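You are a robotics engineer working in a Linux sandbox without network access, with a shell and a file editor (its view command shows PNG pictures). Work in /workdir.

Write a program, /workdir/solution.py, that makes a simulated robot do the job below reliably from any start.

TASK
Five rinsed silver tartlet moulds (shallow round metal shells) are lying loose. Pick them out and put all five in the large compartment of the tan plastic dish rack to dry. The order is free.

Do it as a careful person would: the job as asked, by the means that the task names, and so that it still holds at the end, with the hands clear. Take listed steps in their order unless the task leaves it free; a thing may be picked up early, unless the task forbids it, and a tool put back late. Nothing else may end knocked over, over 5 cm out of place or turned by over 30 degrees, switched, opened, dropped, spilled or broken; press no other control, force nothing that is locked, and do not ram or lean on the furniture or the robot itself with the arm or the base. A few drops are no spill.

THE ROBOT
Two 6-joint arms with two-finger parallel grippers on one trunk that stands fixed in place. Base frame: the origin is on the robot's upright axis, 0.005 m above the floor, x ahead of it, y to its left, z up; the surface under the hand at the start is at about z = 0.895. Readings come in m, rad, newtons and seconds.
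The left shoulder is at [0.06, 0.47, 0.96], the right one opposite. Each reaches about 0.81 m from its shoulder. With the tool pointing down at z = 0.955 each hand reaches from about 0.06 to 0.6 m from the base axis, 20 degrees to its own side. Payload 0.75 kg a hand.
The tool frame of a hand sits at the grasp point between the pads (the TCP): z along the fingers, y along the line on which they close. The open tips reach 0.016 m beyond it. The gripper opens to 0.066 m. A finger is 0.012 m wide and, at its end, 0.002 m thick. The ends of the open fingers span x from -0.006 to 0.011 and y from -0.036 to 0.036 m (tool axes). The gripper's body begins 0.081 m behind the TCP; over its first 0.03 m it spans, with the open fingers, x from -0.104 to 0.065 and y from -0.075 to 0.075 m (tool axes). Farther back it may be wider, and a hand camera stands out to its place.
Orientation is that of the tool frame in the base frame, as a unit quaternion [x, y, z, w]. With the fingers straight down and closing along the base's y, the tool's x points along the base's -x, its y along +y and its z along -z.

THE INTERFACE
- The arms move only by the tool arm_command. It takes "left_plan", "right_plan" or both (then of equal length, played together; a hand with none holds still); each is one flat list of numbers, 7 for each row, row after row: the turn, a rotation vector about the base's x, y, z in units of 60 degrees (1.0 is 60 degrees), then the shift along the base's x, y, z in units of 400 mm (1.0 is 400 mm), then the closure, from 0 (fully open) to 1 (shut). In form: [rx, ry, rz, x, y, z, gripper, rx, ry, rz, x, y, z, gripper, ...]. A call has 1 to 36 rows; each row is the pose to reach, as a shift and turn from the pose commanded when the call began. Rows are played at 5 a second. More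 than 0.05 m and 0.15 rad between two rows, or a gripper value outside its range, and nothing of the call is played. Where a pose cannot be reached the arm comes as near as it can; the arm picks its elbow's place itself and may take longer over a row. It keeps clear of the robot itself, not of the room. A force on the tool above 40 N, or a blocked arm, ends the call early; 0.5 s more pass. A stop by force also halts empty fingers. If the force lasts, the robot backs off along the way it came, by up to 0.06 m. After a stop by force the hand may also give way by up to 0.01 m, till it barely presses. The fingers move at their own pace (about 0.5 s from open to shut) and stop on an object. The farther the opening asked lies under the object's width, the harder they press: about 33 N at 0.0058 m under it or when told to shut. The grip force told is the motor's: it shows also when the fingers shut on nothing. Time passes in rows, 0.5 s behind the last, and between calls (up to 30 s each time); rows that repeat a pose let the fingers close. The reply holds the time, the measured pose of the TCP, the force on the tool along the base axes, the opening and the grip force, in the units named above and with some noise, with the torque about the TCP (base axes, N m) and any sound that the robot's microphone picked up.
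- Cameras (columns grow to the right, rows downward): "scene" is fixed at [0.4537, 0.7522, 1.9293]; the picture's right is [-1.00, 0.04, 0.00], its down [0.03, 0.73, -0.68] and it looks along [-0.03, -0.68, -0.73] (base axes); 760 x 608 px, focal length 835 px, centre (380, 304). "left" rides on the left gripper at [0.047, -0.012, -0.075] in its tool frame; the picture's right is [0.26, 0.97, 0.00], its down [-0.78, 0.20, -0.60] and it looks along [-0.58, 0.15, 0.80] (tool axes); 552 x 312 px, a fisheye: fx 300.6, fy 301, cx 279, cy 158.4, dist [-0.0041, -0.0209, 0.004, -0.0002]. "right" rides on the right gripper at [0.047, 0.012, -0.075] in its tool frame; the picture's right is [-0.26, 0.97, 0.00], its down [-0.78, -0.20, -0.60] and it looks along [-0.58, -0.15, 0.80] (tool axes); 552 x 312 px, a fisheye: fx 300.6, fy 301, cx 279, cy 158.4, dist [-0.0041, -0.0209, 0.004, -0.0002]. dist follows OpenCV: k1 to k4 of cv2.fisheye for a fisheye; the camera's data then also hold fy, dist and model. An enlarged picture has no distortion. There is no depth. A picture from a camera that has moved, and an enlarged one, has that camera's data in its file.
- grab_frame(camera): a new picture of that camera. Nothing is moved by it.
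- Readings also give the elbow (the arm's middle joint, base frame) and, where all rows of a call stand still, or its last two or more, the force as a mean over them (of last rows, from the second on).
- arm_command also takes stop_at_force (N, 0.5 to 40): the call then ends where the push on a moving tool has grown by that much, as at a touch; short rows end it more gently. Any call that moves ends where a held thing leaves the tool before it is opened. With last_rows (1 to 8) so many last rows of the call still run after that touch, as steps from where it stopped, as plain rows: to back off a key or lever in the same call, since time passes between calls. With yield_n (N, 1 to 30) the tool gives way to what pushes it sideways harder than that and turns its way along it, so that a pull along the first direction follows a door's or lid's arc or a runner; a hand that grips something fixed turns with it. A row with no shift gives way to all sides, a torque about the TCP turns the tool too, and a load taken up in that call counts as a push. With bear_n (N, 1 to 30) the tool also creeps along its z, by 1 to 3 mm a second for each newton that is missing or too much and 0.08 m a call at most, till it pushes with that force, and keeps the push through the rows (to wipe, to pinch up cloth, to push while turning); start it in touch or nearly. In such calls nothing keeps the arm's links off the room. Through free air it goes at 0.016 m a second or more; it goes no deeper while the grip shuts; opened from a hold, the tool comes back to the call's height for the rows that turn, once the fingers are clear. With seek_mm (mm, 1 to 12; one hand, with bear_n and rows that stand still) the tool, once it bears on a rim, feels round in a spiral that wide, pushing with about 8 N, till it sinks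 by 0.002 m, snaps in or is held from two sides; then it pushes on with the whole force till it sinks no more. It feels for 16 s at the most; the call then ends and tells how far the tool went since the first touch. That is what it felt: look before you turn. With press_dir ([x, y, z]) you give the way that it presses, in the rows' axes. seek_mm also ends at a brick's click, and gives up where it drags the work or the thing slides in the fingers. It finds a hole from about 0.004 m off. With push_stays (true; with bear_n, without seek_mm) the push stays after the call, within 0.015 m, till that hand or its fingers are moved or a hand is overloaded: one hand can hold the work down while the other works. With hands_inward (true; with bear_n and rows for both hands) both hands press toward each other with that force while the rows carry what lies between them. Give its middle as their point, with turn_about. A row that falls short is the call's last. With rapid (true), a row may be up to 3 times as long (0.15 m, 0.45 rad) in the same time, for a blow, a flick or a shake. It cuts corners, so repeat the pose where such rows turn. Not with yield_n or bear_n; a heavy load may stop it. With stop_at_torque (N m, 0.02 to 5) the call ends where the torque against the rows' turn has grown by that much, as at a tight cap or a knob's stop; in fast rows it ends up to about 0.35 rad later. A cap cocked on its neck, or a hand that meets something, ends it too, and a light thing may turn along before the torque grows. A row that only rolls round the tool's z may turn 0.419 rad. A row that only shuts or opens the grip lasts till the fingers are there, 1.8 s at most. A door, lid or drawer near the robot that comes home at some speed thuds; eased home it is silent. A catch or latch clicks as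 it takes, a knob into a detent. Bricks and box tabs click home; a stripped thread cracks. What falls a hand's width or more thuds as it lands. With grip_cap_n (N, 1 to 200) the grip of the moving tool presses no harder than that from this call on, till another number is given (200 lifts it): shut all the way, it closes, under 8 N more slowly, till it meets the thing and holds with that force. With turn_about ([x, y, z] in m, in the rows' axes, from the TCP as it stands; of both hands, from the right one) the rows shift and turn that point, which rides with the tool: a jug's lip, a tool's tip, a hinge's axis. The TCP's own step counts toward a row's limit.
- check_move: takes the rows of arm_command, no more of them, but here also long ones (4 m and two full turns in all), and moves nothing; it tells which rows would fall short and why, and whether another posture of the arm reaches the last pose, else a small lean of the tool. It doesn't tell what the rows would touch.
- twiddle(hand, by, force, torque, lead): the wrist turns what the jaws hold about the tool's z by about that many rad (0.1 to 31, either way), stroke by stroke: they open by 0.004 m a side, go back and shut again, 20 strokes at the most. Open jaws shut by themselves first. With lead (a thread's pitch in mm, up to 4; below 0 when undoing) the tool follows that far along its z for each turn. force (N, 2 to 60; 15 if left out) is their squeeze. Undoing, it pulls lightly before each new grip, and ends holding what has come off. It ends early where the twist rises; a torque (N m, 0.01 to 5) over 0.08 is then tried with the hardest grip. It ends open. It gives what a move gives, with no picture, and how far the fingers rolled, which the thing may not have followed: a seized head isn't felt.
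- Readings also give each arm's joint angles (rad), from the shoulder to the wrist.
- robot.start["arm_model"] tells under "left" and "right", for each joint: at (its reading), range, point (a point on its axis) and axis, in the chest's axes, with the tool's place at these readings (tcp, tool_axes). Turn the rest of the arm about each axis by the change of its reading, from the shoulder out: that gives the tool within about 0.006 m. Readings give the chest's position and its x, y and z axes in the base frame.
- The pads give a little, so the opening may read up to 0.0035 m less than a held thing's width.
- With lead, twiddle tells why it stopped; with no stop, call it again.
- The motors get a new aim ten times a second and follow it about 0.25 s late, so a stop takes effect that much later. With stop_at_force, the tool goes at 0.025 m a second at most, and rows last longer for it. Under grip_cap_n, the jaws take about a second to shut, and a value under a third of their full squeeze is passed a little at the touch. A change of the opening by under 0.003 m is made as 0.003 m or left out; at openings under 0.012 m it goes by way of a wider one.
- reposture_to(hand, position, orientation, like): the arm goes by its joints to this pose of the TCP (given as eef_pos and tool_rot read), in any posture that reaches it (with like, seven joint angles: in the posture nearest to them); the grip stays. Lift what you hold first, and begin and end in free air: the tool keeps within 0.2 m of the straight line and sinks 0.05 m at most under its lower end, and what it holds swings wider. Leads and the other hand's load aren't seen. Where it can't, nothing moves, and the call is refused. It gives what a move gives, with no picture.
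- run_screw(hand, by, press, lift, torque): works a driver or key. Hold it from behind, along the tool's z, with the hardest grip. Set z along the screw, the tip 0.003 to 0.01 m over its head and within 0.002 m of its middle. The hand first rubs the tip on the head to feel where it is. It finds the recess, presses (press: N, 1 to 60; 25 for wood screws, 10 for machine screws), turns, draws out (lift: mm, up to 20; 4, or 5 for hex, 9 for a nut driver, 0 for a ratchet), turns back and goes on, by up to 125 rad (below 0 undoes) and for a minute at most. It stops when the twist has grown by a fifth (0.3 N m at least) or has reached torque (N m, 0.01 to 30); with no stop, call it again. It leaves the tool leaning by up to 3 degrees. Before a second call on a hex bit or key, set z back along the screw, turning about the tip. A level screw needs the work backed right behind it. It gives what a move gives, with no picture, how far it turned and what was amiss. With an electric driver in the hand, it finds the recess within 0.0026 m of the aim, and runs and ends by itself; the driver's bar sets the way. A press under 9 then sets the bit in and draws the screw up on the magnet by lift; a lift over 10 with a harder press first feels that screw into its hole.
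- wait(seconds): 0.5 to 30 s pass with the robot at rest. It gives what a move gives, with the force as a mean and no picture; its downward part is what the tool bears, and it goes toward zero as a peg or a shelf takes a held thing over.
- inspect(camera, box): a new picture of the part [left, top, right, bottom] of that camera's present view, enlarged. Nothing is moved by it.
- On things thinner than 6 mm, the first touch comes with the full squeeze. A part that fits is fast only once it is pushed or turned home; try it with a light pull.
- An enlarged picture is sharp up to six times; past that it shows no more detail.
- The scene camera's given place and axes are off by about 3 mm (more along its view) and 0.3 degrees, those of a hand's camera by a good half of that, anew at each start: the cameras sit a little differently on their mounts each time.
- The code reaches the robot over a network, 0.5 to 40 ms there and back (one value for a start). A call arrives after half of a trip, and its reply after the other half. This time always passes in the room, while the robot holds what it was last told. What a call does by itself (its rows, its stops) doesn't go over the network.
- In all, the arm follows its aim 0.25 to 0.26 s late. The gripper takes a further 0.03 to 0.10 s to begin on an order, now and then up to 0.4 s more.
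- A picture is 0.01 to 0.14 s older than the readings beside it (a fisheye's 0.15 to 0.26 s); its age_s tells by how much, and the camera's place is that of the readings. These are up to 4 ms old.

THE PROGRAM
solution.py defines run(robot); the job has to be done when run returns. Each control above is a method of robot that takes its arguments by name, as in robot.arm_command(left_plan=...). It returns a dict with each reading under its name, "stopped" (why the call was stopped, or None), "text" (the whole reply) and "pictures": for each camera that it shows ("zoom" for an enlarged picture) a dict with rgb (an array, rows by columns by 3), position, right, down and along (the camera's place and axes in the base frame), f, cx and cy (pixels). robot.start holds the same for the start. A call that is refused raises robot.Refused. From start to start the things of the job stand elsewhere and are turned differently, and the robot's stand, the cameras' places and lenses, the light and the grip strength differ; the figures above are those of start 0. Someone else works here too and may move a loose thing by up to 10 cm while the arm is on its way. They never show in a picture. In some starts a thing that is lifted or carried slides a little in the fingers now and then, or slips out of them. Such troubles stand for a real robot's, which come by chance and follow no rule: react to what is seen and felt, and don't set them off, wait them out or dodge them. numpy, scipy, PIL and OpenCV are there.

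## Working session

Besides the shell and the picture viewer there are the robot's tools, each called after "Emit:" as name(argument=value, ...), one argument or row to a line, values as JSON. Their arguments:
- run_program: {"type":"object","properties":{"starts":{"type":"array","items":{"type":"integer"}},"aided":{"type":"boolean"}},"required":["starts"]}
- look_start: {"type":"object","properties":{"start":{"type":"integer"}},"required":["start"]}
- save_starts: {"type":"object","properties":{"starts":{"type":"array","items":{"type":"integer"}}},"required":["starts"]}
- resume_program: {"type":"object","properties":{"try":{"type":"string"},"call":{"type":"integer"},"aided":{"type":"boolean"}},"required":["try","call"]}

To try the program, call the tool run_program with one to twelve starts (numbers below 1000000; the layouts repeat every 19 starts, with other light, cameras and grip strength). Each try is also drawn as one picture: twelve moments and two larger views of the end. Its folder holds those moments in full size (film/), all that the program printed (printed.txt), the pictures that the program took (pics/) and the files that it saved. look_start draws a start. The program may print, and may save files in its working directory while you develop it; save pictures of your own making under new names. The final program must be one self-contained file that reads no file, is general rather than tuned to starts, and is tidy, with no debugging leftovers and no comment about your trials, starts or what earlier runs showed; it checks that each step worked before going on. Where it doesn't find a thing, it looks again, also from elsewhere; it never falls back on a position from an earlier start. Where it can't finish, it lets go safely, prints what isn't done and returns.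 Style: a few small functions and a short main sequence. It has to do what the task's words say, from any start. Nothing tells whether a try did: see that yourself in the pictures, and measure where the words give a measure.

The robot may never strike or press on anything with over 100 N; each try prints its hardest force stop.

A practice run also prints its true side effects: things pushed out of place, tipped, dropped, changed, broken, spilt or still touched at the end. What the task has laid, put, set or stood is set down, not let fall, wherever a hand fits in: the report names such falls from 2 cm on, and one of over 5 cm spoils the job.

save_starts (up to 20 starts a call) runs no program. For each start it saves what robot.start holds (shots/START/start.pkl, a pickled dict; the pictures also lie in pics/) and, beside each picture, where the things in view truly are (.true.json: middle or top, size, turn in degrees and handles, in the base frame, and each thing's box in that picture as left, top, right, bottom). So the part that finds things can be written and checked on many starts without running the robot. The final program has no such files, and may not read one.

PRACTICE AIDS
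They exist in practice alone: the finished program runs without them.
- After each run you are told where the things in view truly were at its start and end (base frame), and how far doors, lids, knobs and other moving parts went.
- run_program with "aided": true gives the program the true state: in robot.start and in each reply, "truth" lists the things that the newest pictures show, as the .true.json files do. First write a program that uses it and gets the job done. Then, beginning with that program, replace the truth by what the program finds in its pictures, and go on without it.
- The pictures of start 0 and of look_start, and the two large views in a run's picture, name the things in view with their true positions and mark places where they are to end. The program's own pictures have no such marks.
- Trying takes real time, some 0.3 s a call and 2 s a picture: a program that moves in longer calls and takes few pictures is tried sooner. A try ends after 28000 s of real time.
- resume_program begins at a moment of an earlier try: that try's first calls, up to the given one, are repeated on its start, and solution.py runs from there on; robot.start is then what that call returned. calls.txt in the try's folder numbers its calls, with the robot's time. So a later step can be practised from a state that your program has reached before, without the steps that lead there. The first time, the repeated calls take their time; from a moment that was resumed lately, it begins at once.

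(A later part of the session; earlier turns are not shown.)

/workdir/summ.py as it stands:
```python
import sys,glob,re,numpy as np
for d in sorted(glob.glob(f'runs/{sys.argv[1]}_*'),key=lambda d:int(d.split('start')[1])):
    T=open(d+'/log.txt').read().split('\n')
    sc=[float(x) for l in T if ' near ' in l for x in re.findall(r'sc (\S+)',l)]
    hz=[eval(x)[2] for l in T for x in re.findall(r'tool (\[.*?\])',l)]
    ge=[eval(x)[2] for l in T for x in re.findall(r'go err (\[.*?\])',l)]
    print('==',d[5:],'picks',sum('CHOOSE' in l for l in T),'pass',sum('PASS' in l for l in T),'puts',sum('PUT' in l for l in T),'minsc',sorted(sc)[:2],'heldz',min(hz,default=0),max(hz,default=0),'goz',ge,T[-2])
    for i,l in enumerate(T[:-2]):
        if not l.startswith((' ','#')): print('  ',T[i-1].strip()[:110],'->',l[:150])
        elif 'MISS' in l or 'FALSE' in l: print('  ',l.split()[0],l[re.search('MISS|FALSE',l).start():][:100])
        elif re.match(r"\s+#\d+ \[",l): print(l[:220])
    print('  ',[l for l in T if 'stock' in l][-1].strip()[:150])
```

Emit:
run_program(
  starts=[9,1,2,5,10,11,12,13,14,15],
  aided=true,
)

```text
start 9: the program ran to its end; ended at 459 s after 234 calls; force stops 0; side effects: none; picture: runs/013_start9/film.png
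truly, at the start (base frame, m): tartlet mould middle [0.367, 0.167, 0.912], turned -88.0 degrees; dish rack top [0.517, -0.043, 0.904], turned -85.0 degrees; tartlet mould middle [0.403, 0.251, 0.912], turned -85.0 degrees; tartlet mould middle [0.461, 0.161, 0.912], turned -85.0 degrees; tartlet mould middle [0.508, 0.257, 0.912], turned -85.0 degrees; tartlet mould middle [0.648, 0.229, 0.912], turned 149.0 degrees; microwave door middle [0.587, -0.422, 1.04], turned to 0.0 degrees (shut 0.0, open 100.0); microwave power dial middle [0.578, -0.648, 1.095], turned to 180.0 degrees (shut 0.0, open 180.0); microwave timer dial middle [0.578, -0.648, 0.996], turned to 0.0 degrees (shut 0.0, open 300.0); chopping board middle [0.712, -0.463, 1.179], turned -83.0 degrees; cheese board middle [0.712, -0.463, 1.194], turned -88.0 degrees
truly, at the end (base frame, m): tartlet mould middle [0.585, -0.136, 0.952], turned 164.0 degrees; dish rack top [0.517, -0.042, 0.904], turned -85.0 degrees; tartlet mould middle [0.435, 0.045, 0.932], turned -102.0 degrees; tartlet mould middle [0.518, -0.059, 0.952], turned 166.0 degrees; tartlet mould middle [0.572, 0.015, 0.952], turned -161.0 degrees; tartlet mould middle [0.444, -0.126, 0.952], turned 81.0 degrees
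truly, parts that move: microwave door turns from 0 (shut) to 100 (open) degrees: 0 at the start, 0 to 0 on the way, 0 at the end; microwave power dial turns from 0 (shut) to 180 (open) degrees: 180 at the start, 180 to 180 on the way, 180 at the end; microwave timer dial turns from 0 (shut) to 300 (open) degrees: 0 at the start, 0 to 0 on the way, 0 at the end; dishwasher start button slides from 0 (shut) to 3 (open) mm: -0 at the start, -0 to -0 on the way, -0 at the end; quick wash button slides from 0 (shut) to 3 (open) mm: -0 at the start, -0 to -0 on the way, -0 at the end; dishwasher power button slides from 0 (shut) to 3 (open) mm: -0 at the start, -0 to -0 on the way, -0 at the end; tap spout turns from -20 (shut) to 75 (open) degrees: 0 at the start, 0 to 0 on the way, 0 at the end; tap lever turns from 0 (shut) to 28 (open) degrees: -0 at the start, -0 to -0 on the way, -0 at the end

start 1: the program ran to its end; ended at 488 s after 251 calls; force stops 0; side effects: none; picture: runs/013_start1/film.png
truly, at the start (base frame, m): tartlet mould middle [0.33, 0.123, 0.921], turned -91.0 degrees; dish rack top [0.468, -0.095, 0.914], turned -89.0 degrees; tartlet mould middle [0.371, 0.205, 0.921], turned -89.0 degrees; tartlet mould middle [0.424, 0.112, 0.921], turned -88.0 degrees; tartlet mould middle [0.475, 0.205, 0.921], turned -89.0 degrees; tartlet mould middle [0.624, 0.217, 0.921], turned -158.0 degrees; microwave door middle [0.516, -0.478, 1.05], turned to 0.0 degrees (shut 0.0, open 100.0); chopping board middle [0.639, -0.526, 1.189], turned -87.0 degrees; cheese board middle [0.639, -0.526, 1.203], turned -92.0 degrees; microwave turntable middle [0.666, -0.482, 0.955], turned to 0.0 degrees (shut 0.0, open 90.0)
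truly, at the end (base frame, m): tartlet mould middle [0.391, -0.2, 0.962], turned 98.0 degrees; dish rack top [0.468, -0.098, 0.914], turned -89.0 degrees; tartlet mould middle [0.53, -0.052, 0.961], turned -161.0 degrees; tartlet mould middle [0.459, -0.139, 0.961], turned 156.0 degrees; tartlet mould middle [0.391, -0.053, 0.961], turned -115.0 degrees; tartlet mould middle [0.526, -0.2, 0.961], turned 25.0 degrees; tap spout middle [0.664, 0.413, 0.999], turned to 0.0 degrees (shut -20.0, open 75.0); dish rack middle [0.508, -0.097, 0.949], turned -89.0 degrees
truly, parts that move: microwave door turns from 0 (shut) to 100 (open) degrees: 0 at the start, 0 to 0 on the way, 0 at the end; microwave turntable turns from 0 (shut) to 90 (open) degrees: 0 at the start, 0 to 0 on the way, 0 at the end; tap spout turns from -20 (shut) to 75 (open) degrees: 0 at the start, 0 to 0 on the way, 0 at the end; tap lever turns from 0 (shut) to 28 (open) degrees: -0 at the start, -0 to -0 on the way, -0 at the end

start 2: the program ran to its end; ended at 475 s after 250 calls; force stops 0; side effects: none; picture: runs/013_start2/film.png
truly, at the start (base frame, m): tartlet mould middle [0.383, 0.12, 0.91], turned -89.0 degrees; dish rack top [0.518, -0.126, 0.902], turned -80.0 degrees; tartlet mould middle [0.419, 0.205, 0.91], turned -86.0 degrees; tartlet mould middle [0.477, 0.114, 0.91], turned -85.0 degrees; tartlet mould middle [0.524, 0.21, 0.91], turned -86.0 degrees; tartlet mould middle [0.581, 0.124, 0.91], turned -86.0 degrees; microwave door middle [0.598, -0.47, 1.039], turned to 0.0 degrees (shut 0.0, open 100.0); microwave power dial middle [0.588, -0.696, 1.094], turned to 180.0 degrees (shut 0.0, open 180.0); microwave timer dial middle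 [0.588, -0.696, 0.994], turned to 0.0 degrees (shut 0.0, open 300.0); chopping board middle [0.724, -0.512, 1.178], turned -84.0 degrees; cheese board middle [0.724, -0.512, 1.192], turned -89.0 degrees
truly, at the end (base frame, m): tartlet mould middle [0.454, -0.229, 0.95], turned 121.0 degrees; dish rack top [0.518, -0.126, 0.902], turned -81.0 degrees; tartlet mould middle [0.567, -0.066, 0.95], turned -161.0 degrees; tartlet mould middle [0.43, -0.089, 0.95], turned -97.0 degrees; tartlet mould middle [0.591, -0.21, 0.95], turned 121.0 degrees; tartlet mould middle [0.512, -0.14, 0.95], turned 163.0 degrees
truly, parts that move: microwave door turns from 0 (shut) to 100 (open) degrees: 0 at the start, 0 to 0 on the way, 0 at the end; microwave power dial turns from 0 (shut) to 180 (open) degrees: 180 at the start, 180 to 180 on the way, 180 at the end; microwave timer dial turns from 0 (shut) to 300 (open) degrees: 0 at the start, 0 to 0 on the way, 0 at the end; dishwasher start button slides from 0 (shut) to 3 (open) mm: -0 at the start, -0 to -0 on the way, -0 at the end; quick wash button slides from 0 (shut) to 3 (open) mm: -0 at the start, -0 to -0 on the way, -0 at the end; tap spout turns from -20 (shut) to 75 (open) degrees: 0 at the start, 0 to 0 on the way, 0 at the end; dishwasher power button slides from 0 (shut) to 3 (open) mm: -0 at the start, -0 to -0 on the way, -0 at the end; tap lever turns from 0 (shut) to 28 (open) degrees: -0 at the start, -0 to -0 on the way, -0 at the end

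start 5: the program ran to its end; ended at 488 s after 250 calls; force stops 0; side effects: none; picture: runs/013_start5/film.png
truly, at the start (base frame, m): tartlet mould middle [0.361, 0.106, 0.909], turned -97.0 degrees; dish rack top [0.478, -0.124, 0.901], turned -94.0 degrees; tartlet mould middle [0.408, 0.184, 0.909], turned -94.0 degrees; tartlet mould middle [0.453, 0.086, 0.909], turned -93.0 degrees; tartlet mould middle [0.595, 0.19, 0.909], turned -94.0 degrees; tartlet mould middle [0.557, 0.081, 0.909], turned -94.0 degrees; microwave door middle [0.491, -0.509, 1.037], turned to 0.0 degrees (shut 0.0, open 100.0); microwave power dial middle [0.449, -0.732, 1.092], turned to 180.0 degrees (shut 0.0, open 180.0); chopping board middle [0.61, -0.568, 1.176], turned -92.0 degrees; cheese board middle [0.61, -0.568, 1.191], turned -97.0 degrees; microwave timer dial middle [0.449, -0.732, 0.993], turned to 0.0 degrees (shut 0.0, open 300.0); microwave turntable middle [0.641, -0.528, 0.942], turned to 0.0 degrees (shut 0.0, open 90.0)
truly, at the end (base frame, m): tartlet mould middle [0.39, -0.21, 0.949], turned 108.0 degrees; dish rack top [0.478, -0.124, 0.901], turned -94.0 degrees; tartlet mould middle [0.535, -0.074, 0.949], turned -160.0 degrees; tartlet mould middle [0.527, -0.223, 0.949], turned 157.0 degrees; tartlet mould middle [0.402, -0.071, 0.949], turned -75.0 degrees; tartlet mould middle [0.47, -0.14, 0.949], turned -162.0 degrees; dish rack middle [0.518, -0.127, 0.936], turned -94.0 degrees
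truly, parts that move: microwave door turns from 0 (shut) to 100 (open) degrees: 0 at the start, 0 to 0 on the way, 0 at the end; microwave power dial turns from 0 (shut) to 180 (open) degrees: 180 at the start, 180 to 180 on the way, 180 at the end; microwave timer dial turns from 0 (shut) to 300 (open) degrees: 0 at the start, 0 to 0 on the way, 0 at the end; microwave turntable turns from 0 (shut) to 90 (open) degrees: 0 at the start, 0 to 0 on the way, 0 at the end; eco button slides from 0 (shut) to 3 (open) mm: -0 at the start, -0 to -0 on the way, -0 at the end; tap spout turns from -20 (shut) to 75 (open) degrees: 0 at the start, 0 to 0 on the way, 0 at the end; tap lever turns from 0 (shut) to 28 (open) degrees: -0 at the start, -0 to -0 on the way, -0 at the end

start 10: the program ran to its end; ended at 444 s after 230 calls; force stops 0; side effects: none; picture: runs/013_start10/film.png
truly, at the start (base frame, m): tartlet mould middle [0.417, 0.033, 0.911], turned -87.0 degrees; dish rack top [0.572, -0.174, 0.903], turned -84.0 degrees; tartlet mould middle [0.451, 0.118, 0.911], turned -84.0 degrees; tartlet mould middle [0.511, 0.029, 0.911], turned -83.0 degrees; tartlet mould middle [0.555, 0.126, 0.911], turned -84.0 degrees; tartlet mould middle [0.681, 0.075, 0.911], turned -70.0 degrees; microwave door middle [0.649, -0.551, 1.039], turned to 0.0 degrees (shut 0.0, open 100.0)
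truly, at the end (base frame, m): tartlet mould middle [0.486, -0.139, 0.951], turned -25.0 degrees; dish rack top [0.571, -0.174, 0.903], turned -84.0 degrees; tartlet mould middle [0.639, -0.266, 0.951], turned -174.0 degrees; tartlet mould middle [0.503, -0.264, 0.951], turned 124.0 degrees; tartlet mould middle [0.626, -0.109, 0.951], turned -152.0 degrees; tartlet mould middle [0.577, -0.187, 0.951], turned -163.0 degrees
truly, parts that move: microwave door turns from 0 (shut) to 100 (open) degrees: 0 at the start, 0 to 0 on the way, 0 at the end; dishwasher power button slides from 0 (shut) to 3 (open) mm: -0 at the start, -0 to -0 on the way, -0 at the end; tap spout turns from -20 (shut) to 75 (open) degrees: 0 at the start, 0 to 0 on the way, 0 at the end; tap lever turns from 0 (shut) to 28 (open) degrees: -0 at the start, -0 to -0 on the way, -0 at the end; microwave turntable turns from 0 (shut) to 90 (open) degrees: 0 at the start, 0 to 0 on the way, 0 at the end

start 11: the program ran to its end; ended at 305 s after 155 calls; force stops 0; side effects: none; picture: runs/013_start11/film.png
truly, at the start (base frame, m): tartlet mould middle [0.366, -0.093, 0.923], turned -99.0 degrees; dish rack top [0.454, -0.367, 0.915], turned -87.0 degrees; tartlet mould middle [0.418, -0.017, 0.923], turned -97.0 degrees; tartlet mould middle [0.457, -0.117, 0.923], turned -96.0 degrees; tartlet mould middle [0.589, -0.017, 0.923], turned 169.0 degrees; tartlet mould middle [0.561, -0.127, 0.923], turned -97.0 degrees; dish rack middle [0.493, -0.364, 0.95], turned -87.0 degrees; washing-up liquid cap middle [0.648, 0.585, 1.09], turned -107.0 degrees; scouring pad middle [0.603, -0.263, 0.973], turned -87.0 degrees; washing-up liquid bottle middle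 [0.648, 0.585, 0.994], turned -107.0 degrees; steel beaker middle [0.612, -0.378, 0.968], turned -87.0 degrees
truly, at the end (base frame, m): tartlet mould middle [0.502, -0.463, 0.963], turned -138.0 degrees; dish rack top [0.443, -0.368, 0.915], turned -87.0 degrees; tartlet mould middle [0.498, -0.312, 0.963], turned -126.0 degrees; tartlet mould middle [0.361, -0.32, 0.963], turned 119.0 degrees; tartlet mould middle [0.437, -0.388, 0.963], turned 122.0 degrees; tartlet mould middle [0.368, -0.464, 0.963], turned 157.0 degrees; eco button middle [0.27, -0.295, 0.73], slid to -0.0 (shut 0.0, open 0.003); dishwasher power button middle [0.285, -0.165, 0.73], slid to -0.0 (shut 0.0, open 0.003); hot wash button middle [0.266, -0.329, 0.73], slid to -0.0 (shut 0.0, open 0.003); quick wash button middle [0.262, -0.364, 0.73], slid to -0.0 (shut 0.0, open 0.003); dish rack middle [0.483, -0.366, 0.95], turned -87.0 degrees
truly, parts that move: dishwasher power button slides from 0 (shut) to 3 (open) mm: -0 at the start, -0 to -0 on the way, -0 at the end; microwave door turns from 0 (shut) to 100 (open) degrees: 0 at the start, 0 to 0 on the way, 0 at the end; tap lever turns from 0 (shut) to 28 (open) degrees: -0 at the start, -0 to -0 on the way, -0 at the end; tap spout turns from -20 (shut) to 75 (open) degrees: 0 at the start, 0 to 0 on the way, 0 at the end; eco button slides from 0 (shut) to 3 (open) mm: -0 at the start, -0 to -0 on the way, -0 at the end; hot wash button slides from 0 (shut) to 3 (open) mm: -0 at the start, -0 to -0 on the way, -0 at the end; quick wash button slides from 0 (shut) to 3 (open) mm: -0 at the start, -0 to -0 on the way, -0 at the end

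start 12: the program ran to its end; ended at 462 s after 237 calls; force stops 0; side effects: none; picture: runs/013_start12/film.png
truly, at the start (base frame, m): tartlet mould middle [0.371, 0.081, 0.905], turned -88.0 degrees; dish rack top [0.523, -0.127, 0.897], turned -85.0 degrees; tartlet mould middle [0.406, 0.166, 0.905], turned -85.0 degrees; tartlet mould middle [0.465, 0.076, 0.905], turned -84.0 degrees; tartlet mould middle [0.527, 0.198, 0.905], turned 8.0 degrees; tartlet mould middle [0.569, 0.088, 0.905], turned -85.0 degrees; dish rack middle [0.563, -0.123, 0.932], turned -85.0 degrees; eco button middle [0.318, -0.136, 0.712], slid to -0.0 (shut 0.0, open 0.003); scouring pad middle [0.669, -0.018, 0.955], turned -85.0 degrees
truly, at the end (base frame, m): tartlet mould middle [0.576, -0.078, 0.945], turned -77.0 degrees; dish rack top [0.523, -0.127, 0.897], turned -85.0 degrees; tartlet mould middle [0.451, -0.235, 0.945], turned 119.0 degrees; tartlet mould middle [0.441, -0.088, 0.945], turned -64.0 degrees; tartlet mould middle [0.589, -0.214, 0.945], turned -142.0 degrees; tartlet mould middle [0.512, -0.145, 0.946], turned -178.0 degrees; quick wash button middle [0.325, -0.205, 0.712], slid to -0.0 (shut 0.0, open 0.003); dishwasher start button middle [0.33, -0.265, 0.712], slid to -0.0 (shut 0.0, open 0.003); tap spout middle [0.685, 0.392, 0.983], turned to 0.0 degrees (shut -20.0, open 75.0)
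truly, parts that move: eco button slides from 0 (shut) to 3 (open) mm: -0 at the start, -0 to -0 on the way, -0 at the end; tap spout turns from -20 (shut) to 75 (open) degrees: 0 at the start, 0 to 0 on the way, 0 at the end; dishwasher power button slides from 0 (shut) to 3 (open) mm: -0 at the start, -0 to -0 on the way, -0 at the end; microwave door turns from 0 (shut) to 100 (open) degrees: 0 at the start, 0 to 0 on the way, 0 at the end; tap lever turns from 0 (shut) to 28 (open) degrees: -0 at the start, -0 to -0 on the way, -0 at the end; microwave turntable turns from 0 (shut) to 90 (open) degrees: 0 at the start, 0 to 0 on the way, 0 at the end; quick wash button slides from 0 (shut) to 3 (open) mm: -0 at the start, -0 to -0 on the way, -0 at the end; dishwasher start button slides from 0 (shut) to 3 (open) mm: -0 at the start, -0 to -0 on the way, -0 at the end

start 13: the program ran to its end; ended at 444 s after 231 calls; force stops 0; side effects: none; picture: runs/013_start13/film.png
truly, at the start (base frame, m): tartlet mould middle [0.38, 0.042, 0.912], turned -90.0 degrees; dish rack top [0.522, -0.173, 0.905], turned -87.0 degrees; tartlet mould middle [0.419, 0.125, 0.912], turned -88.0 degrees; tartlet mould middle [0.474, 0.033, 0.912], turned -87.0 degrees; tartlet mould middle [0.524, 0.127, 0.912], turned -87.0 degrees; tartlet mould middle [0.694, 0.097, 0.912], turned 120.0 degrees; dish rack middle [0.562, -0.171, 0.94], turned -87.0 degrees; scouring pad middle [0.673, -0.071, 0.962], turned -87.0 degrees
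truly, at the end (base frame, m): tartlet mould middle [0.582, -0.127, 0.952], turned -85.0 degrees; dish rack top [0.522, -0.173, 0.905], turned -87.0 degrees; tartlet mould middle [0.448, -0.273, 0.952], turned 93.0 degrees; tartlet mould middle [0.585, -0.257, 0.952], turned 145.0 degrees; tartlet mould middle [0.439, -0.118, 0.952], turned -106.0 degrees; tartlet mould middle [0.508, -0.188, 0.952], turned 25.0 degrees; quick wash button middle [0.321, -0.242, 0.72], slid to -0.0 (shut 0.0, open 0.003); dishwasher start button middle [0.323, -0.302, 0.72], slid to -0.0 (shut 0.0, open 0.003)
truly, parts that move: dishwasher power button slides from 0 (shut) to 3 (open) mm: -0 at the start, -0 to -0 on the way, -0 at the end; microwave door turns from 0 (shut) to 100 (open) degrees: 0 at the start, 0 to 0 on the way, 0 at the end; tap spout turns from -20 (shut) to 75 (open) degrees: 0 at the start, 0 to 0 on the way, 0 at the end; tap lever turns from 0 (shut) to 28 (open) degrees: -0 at the start, -0 to -0 on the way, -0 at the end; microwave turntable turns from 0 (shut) to 90 (open) degrees: 0 at the start, 0 to 0 on the way, 0 at the end; quick wash button slides from 0 (shut) to 3 (open) mm: -0 at the start, -0 to -0 on the way, -0 at the end; dishwasher start button slides from 0 (shut) to 3 (open) mm: -0 at the start, -0 to -0 on the way, -0 at the end

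start 14: the program ran to its end; ended at 459 s after 236 calls; force stops 0; side effects: none; picture: runs/013_start14/film.png
truly, at the start (base frame, m): tartlet mould middle [0.356, 0.133, 0.905], turned -98.0 degrees; dish rack top [0.47, -0.098, 0.897], turned -95.0 degrees; tartlet mould middle [0.405, 0.211, 0.905], turned -95.0 degrees; tartlet mould middle [0.448, 0.112, 0.905], turned -94.0 degrees; tartlet mould middle [0.509, 0.2, 0.905], turned -95.0 degrees; tartlet mould middle [0.637, 0.171, 0.905], turned -33.0 degrees; microwave door middle [0.477, -0.484, 1.034], turned to 0.0 degrees (shut 0.0, open 100.0); microwave power dial middle [0.431, -0.705, 1.088], turned to 180.0 degrees (shut 0.0, open 180.0); chopping board middle [0.595, -0.545, 1.172], turned -93.0 degrees; cheese board middle [0.595, -0.545, 1.187], turned -98.0 degrees; microwave timer dial middle [0.431, -0.705, 0.989], turned to 0.0 degrees (shut 0.0, open 300.0); microwave turntable middle [0.626, -0.504, 0.939], turned to 0.0 degrees (shut 0.0, open 90.0)
truly, at the end (base frame, m): tartlet mould middle [0.457, -0.106, 0.945], turned -119.0 degrees; tartlet mould middle [0.527, -0.049, 0.945], turned -163.0 degrees; tartlet mould middle [0.513, -0.191, 0.945], turned 149.0 degrees; tartlet mould middle [0.379, -0.174, 0.945], turned 56.0 degrees; tartlet mould middle [0.391, -0.033, 0.945], turned -28.0 degrees; dish rack middle [0.508, -0.098, 0.932], turned -95.0 degrees; microwave door middle [0.477, -0.484, 1.034], turned to 0.0 degrees (shut 0.0, open 100.0)
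truly, parts that move: microwave door turns from 0 (shut) to 100 (open) degrees: 0 at the start, 0 to 0 on the way, 0 at the end; microwave power dial turns from 0 (shut) to 180 (open) degrees: 180 at the start, 180 to 180 on the way, 180 at the end; microwave timer dial turns from 0 (shut) to 300 (open) degrees: 0 at the start, 0 to 0 on the way, 0 at the end; microwave turntable turns from 0 (shut) to 90 (open) degrees: 0 at the start, 0 to 0 on the way, 0 at the end; eco button slides from 0 (shut) to 3 (open) mm: -0 at the start, -0 to -0 on the way, -0 at the end; tap spout turns from -20 (shut) to 75 (open) degrees: 0 at the start, 0 to 0 on the way, 0 at the end; tap lever turns from 0 (shut) to 28 (open) degrees: -0 at the start, -0 to -0 on the way, -0 at the end

start 15: the program ran to its end; ended at 457 s after 238 calls; force stops 0; side effects: none; picture: runs/013_start15/film.png
truly, at the start (base frame, m): tartlet mould middle [0.438, 0.043, 0.921], turned -90.0 degrees; dish rack top [0.58, -0.173, 0.913], turned -87.0 degrees; tartlet mould middle [0.477, 0.126, 0.921], turned -88.0 degrees; tartlet mould middle [0.531, 0.033, 0.921], turned -87.0 degrees; tartlet mould middle [0.582, 0.128, 0.921], turned -87.0 degrees; tartlet mould middle [0.713, 0.114, 0.921], turned -139.0 degrees; dish rack middle [0.62, -0.171, 0.948], turned -87.0 degrees
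truly, at the end (base frame, m): tartlet mould middle [0.636, -0.121, 0.961], turned -78.0 degrees; dish rack top [0.579, -0.174, 0.913], turned -87.0 degrees; tartlet mould middle [0.504, -0.279, 0.963], turned 89.0 degrees; tartlet mould middle [0.497, -0.148, 0.961], turned -103.0 degrees; tartlet mould middle [0.646, -0.272, 0.961], turned 120.0 degrees; tartlet mould middle [0.575, -0.218, 0.961], turned 118.0 degrees; quick wash button middle [0.378, -0.242, 0.728], slid to -0.0 (shut 0.0, open 0.003)
truly, parts that move: eco button slides from 0 (shut) to 3 (open) mm: -0 at the start, -0 to -0 on the way, -0 at the end; dishwasher power button slides from 0 (shut) to 3 (open) mm: -0 at the start, -0 to -0 on the way, -0 at the end; microwave door turns from 0 (shut) to 100 (open) degrees: 0 at the start, 0 to 0 on the way, 0 at the end; tap lever turns from 0 (shut) to 28 (open) degrees: -0 at the start, -0 to -0 on the way, -0 at the end; tap spout turns from -20 (shut) to 75 (open) degrees: 0 at the start, 0 to 0 on the way, 0 at the end; microwave turntable turns from 0 (shut) to 90 (open) degrees: 0 at the start, 0 to 0 on the way, 0 at the end; quick wash button slides from 0 (shut) to 3 (open) mm: -0 at the start, -0 to -0 on the way, -0 at the end
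```

```bash
cd /workdir; python summ.py 012
```

```text
(no output)
```

```bash
cd /workdir && python summ.py 013; wc -l core.py wrap.py
```

```text
== 013_start1 picks 5 pass 5 puts 5 minsc [0.5, 0.53] heldz 16 33 goz [8, 5, 6, 7, 10] maxF 32
   #251 MISS [[391, -200, 974], [459, -139, 973], [526, -200, 973]]
   #251 stock loose [] stowed [[22, 41], [-117, 42], [-54, -30], [22, -87], [-117, -84]] MISS [[391, -200, 974], [459, -139, 973], [526, -200, 973]]
== 013_start2 picks 5 pass 5 puts 5 minsc [0.54, 0.56] heldz 15 35 goz [6] maxF 31
   #250 stock loose [] stowed [[-118, -88], [-49, -13], [17, 52], [-121, 52], [18, -91]]
== 013_start5 picks 5 pass 5 puts 5 minsc [0.48, 0.55] heldz 11 35 goz [] maxF 33
   #250 stock loose [] stowed [[-121, -89], [15, -93], [-119, 48], [14, 53], [-47, -17]]
== 013_start9 picks 5 pass 4 puts 5 minsc [0.56, 0.58] heldz 14 29 goz [7, 5] maxF 33
   #234 stock loose [] stowed [[-117, 54], [-122, -79], [-42, -18], [18, 52], [18, -99]]
== 013_start10 picks 5 pass 4 puts 5 minsc [0.59, 0.59] heldz 17 35 goz [6, 4] maxF 32
   #230 stock loose [] stowed [[-119, 45], [22, 60], [-116, -80], [-35, -12], [18, -96]]
== 013_start11 picks 5 pass 0 puts 5 minsc [0.6, 0.63] heldz 17 21 goz [-8, -3, -14] maxF 30
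   #51 ['right hand out of reach, approached as far as the arm can: row 23 (row 23: joint 5 at its end (1 is at the shoulder); short by 0.006 m and 0.105 rad)']
   #52 ['right hand out of reach, approached as far as the arm can: row 2 (row 2: joint 5 at its end (1 is at the shoulder); short by 0.004 m and 0.105 rad)']
   #53 ['right hand out of reach, approached as far as the arm can: row 5 (row 5: joint 5 at its end (1 is at the shoulder); short by 0.003 m and 0.052 rad)']
   #64 ['right hand out of reach, approached as far as the arm can: row 3 (row 3: joint 5 at its end (1 is at the shoulder); short by 0.015 m and 0.0 rad)']
   #155 stock loose [] stowed [[20, 57], [-48, -18], [-121, 55], [15, -97], [-121, -91]]
== 013_start12 picks 6 pass 4 puts 5 minsc [0.27, 0.58] heldz 15 29 goz [] maxF 33
   #184 near [543, 85, 915] sc 0.27 tilt 2 err [6, -57, -2] ttilt 0 -> the left hand does not find the mould
   #237 stock loose [] stowed [[-117, 50], [17, 48], [20, -89], [-119, -99], [-52, -14]]
== 013_start13 picks 5 pass 4 puts 5 minsc [0.55, 0.59] heldz 16 35 goz [5] maxF 30
   #231 stock loose [] stowed [[-118, -97], [20, 42], [-55, -15], [19, -85], [-122, 57]]
== 013_start14 picks 5 pass 4 puts 5 minsc [0.5, 0.52] heldz 13 37 goz [5, 6] maxF 31
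   #56 MISS [[356, 133, 917]]
   #152 MISS [[303, 158, 914]]
   #201 MISS [[303, 158, 914]]
   #236 stock loose [] stowed [[11, -89], [12, 54], [-122, -84], [-124, 57], [-52, -10]]
== 013_start15 picks 5 pass 4 puts 6 minsc [0.54, 0.57] heldz 14 38 goz [-6, -5] maxF 30
   #219 held [561, -193, 1027] sc 0.71 tilt 0 err [-6, 1, -2] ttilt 3 tool [-2, -34, 19] w 0.0016 -> the rack has been moved
   #238 stock loose [] stowed [[18, 50], [-51, -47], [21, -101], [-125, 28], [-125, -112]]
  702 core.py
   82 wrap.py
  784 total
```

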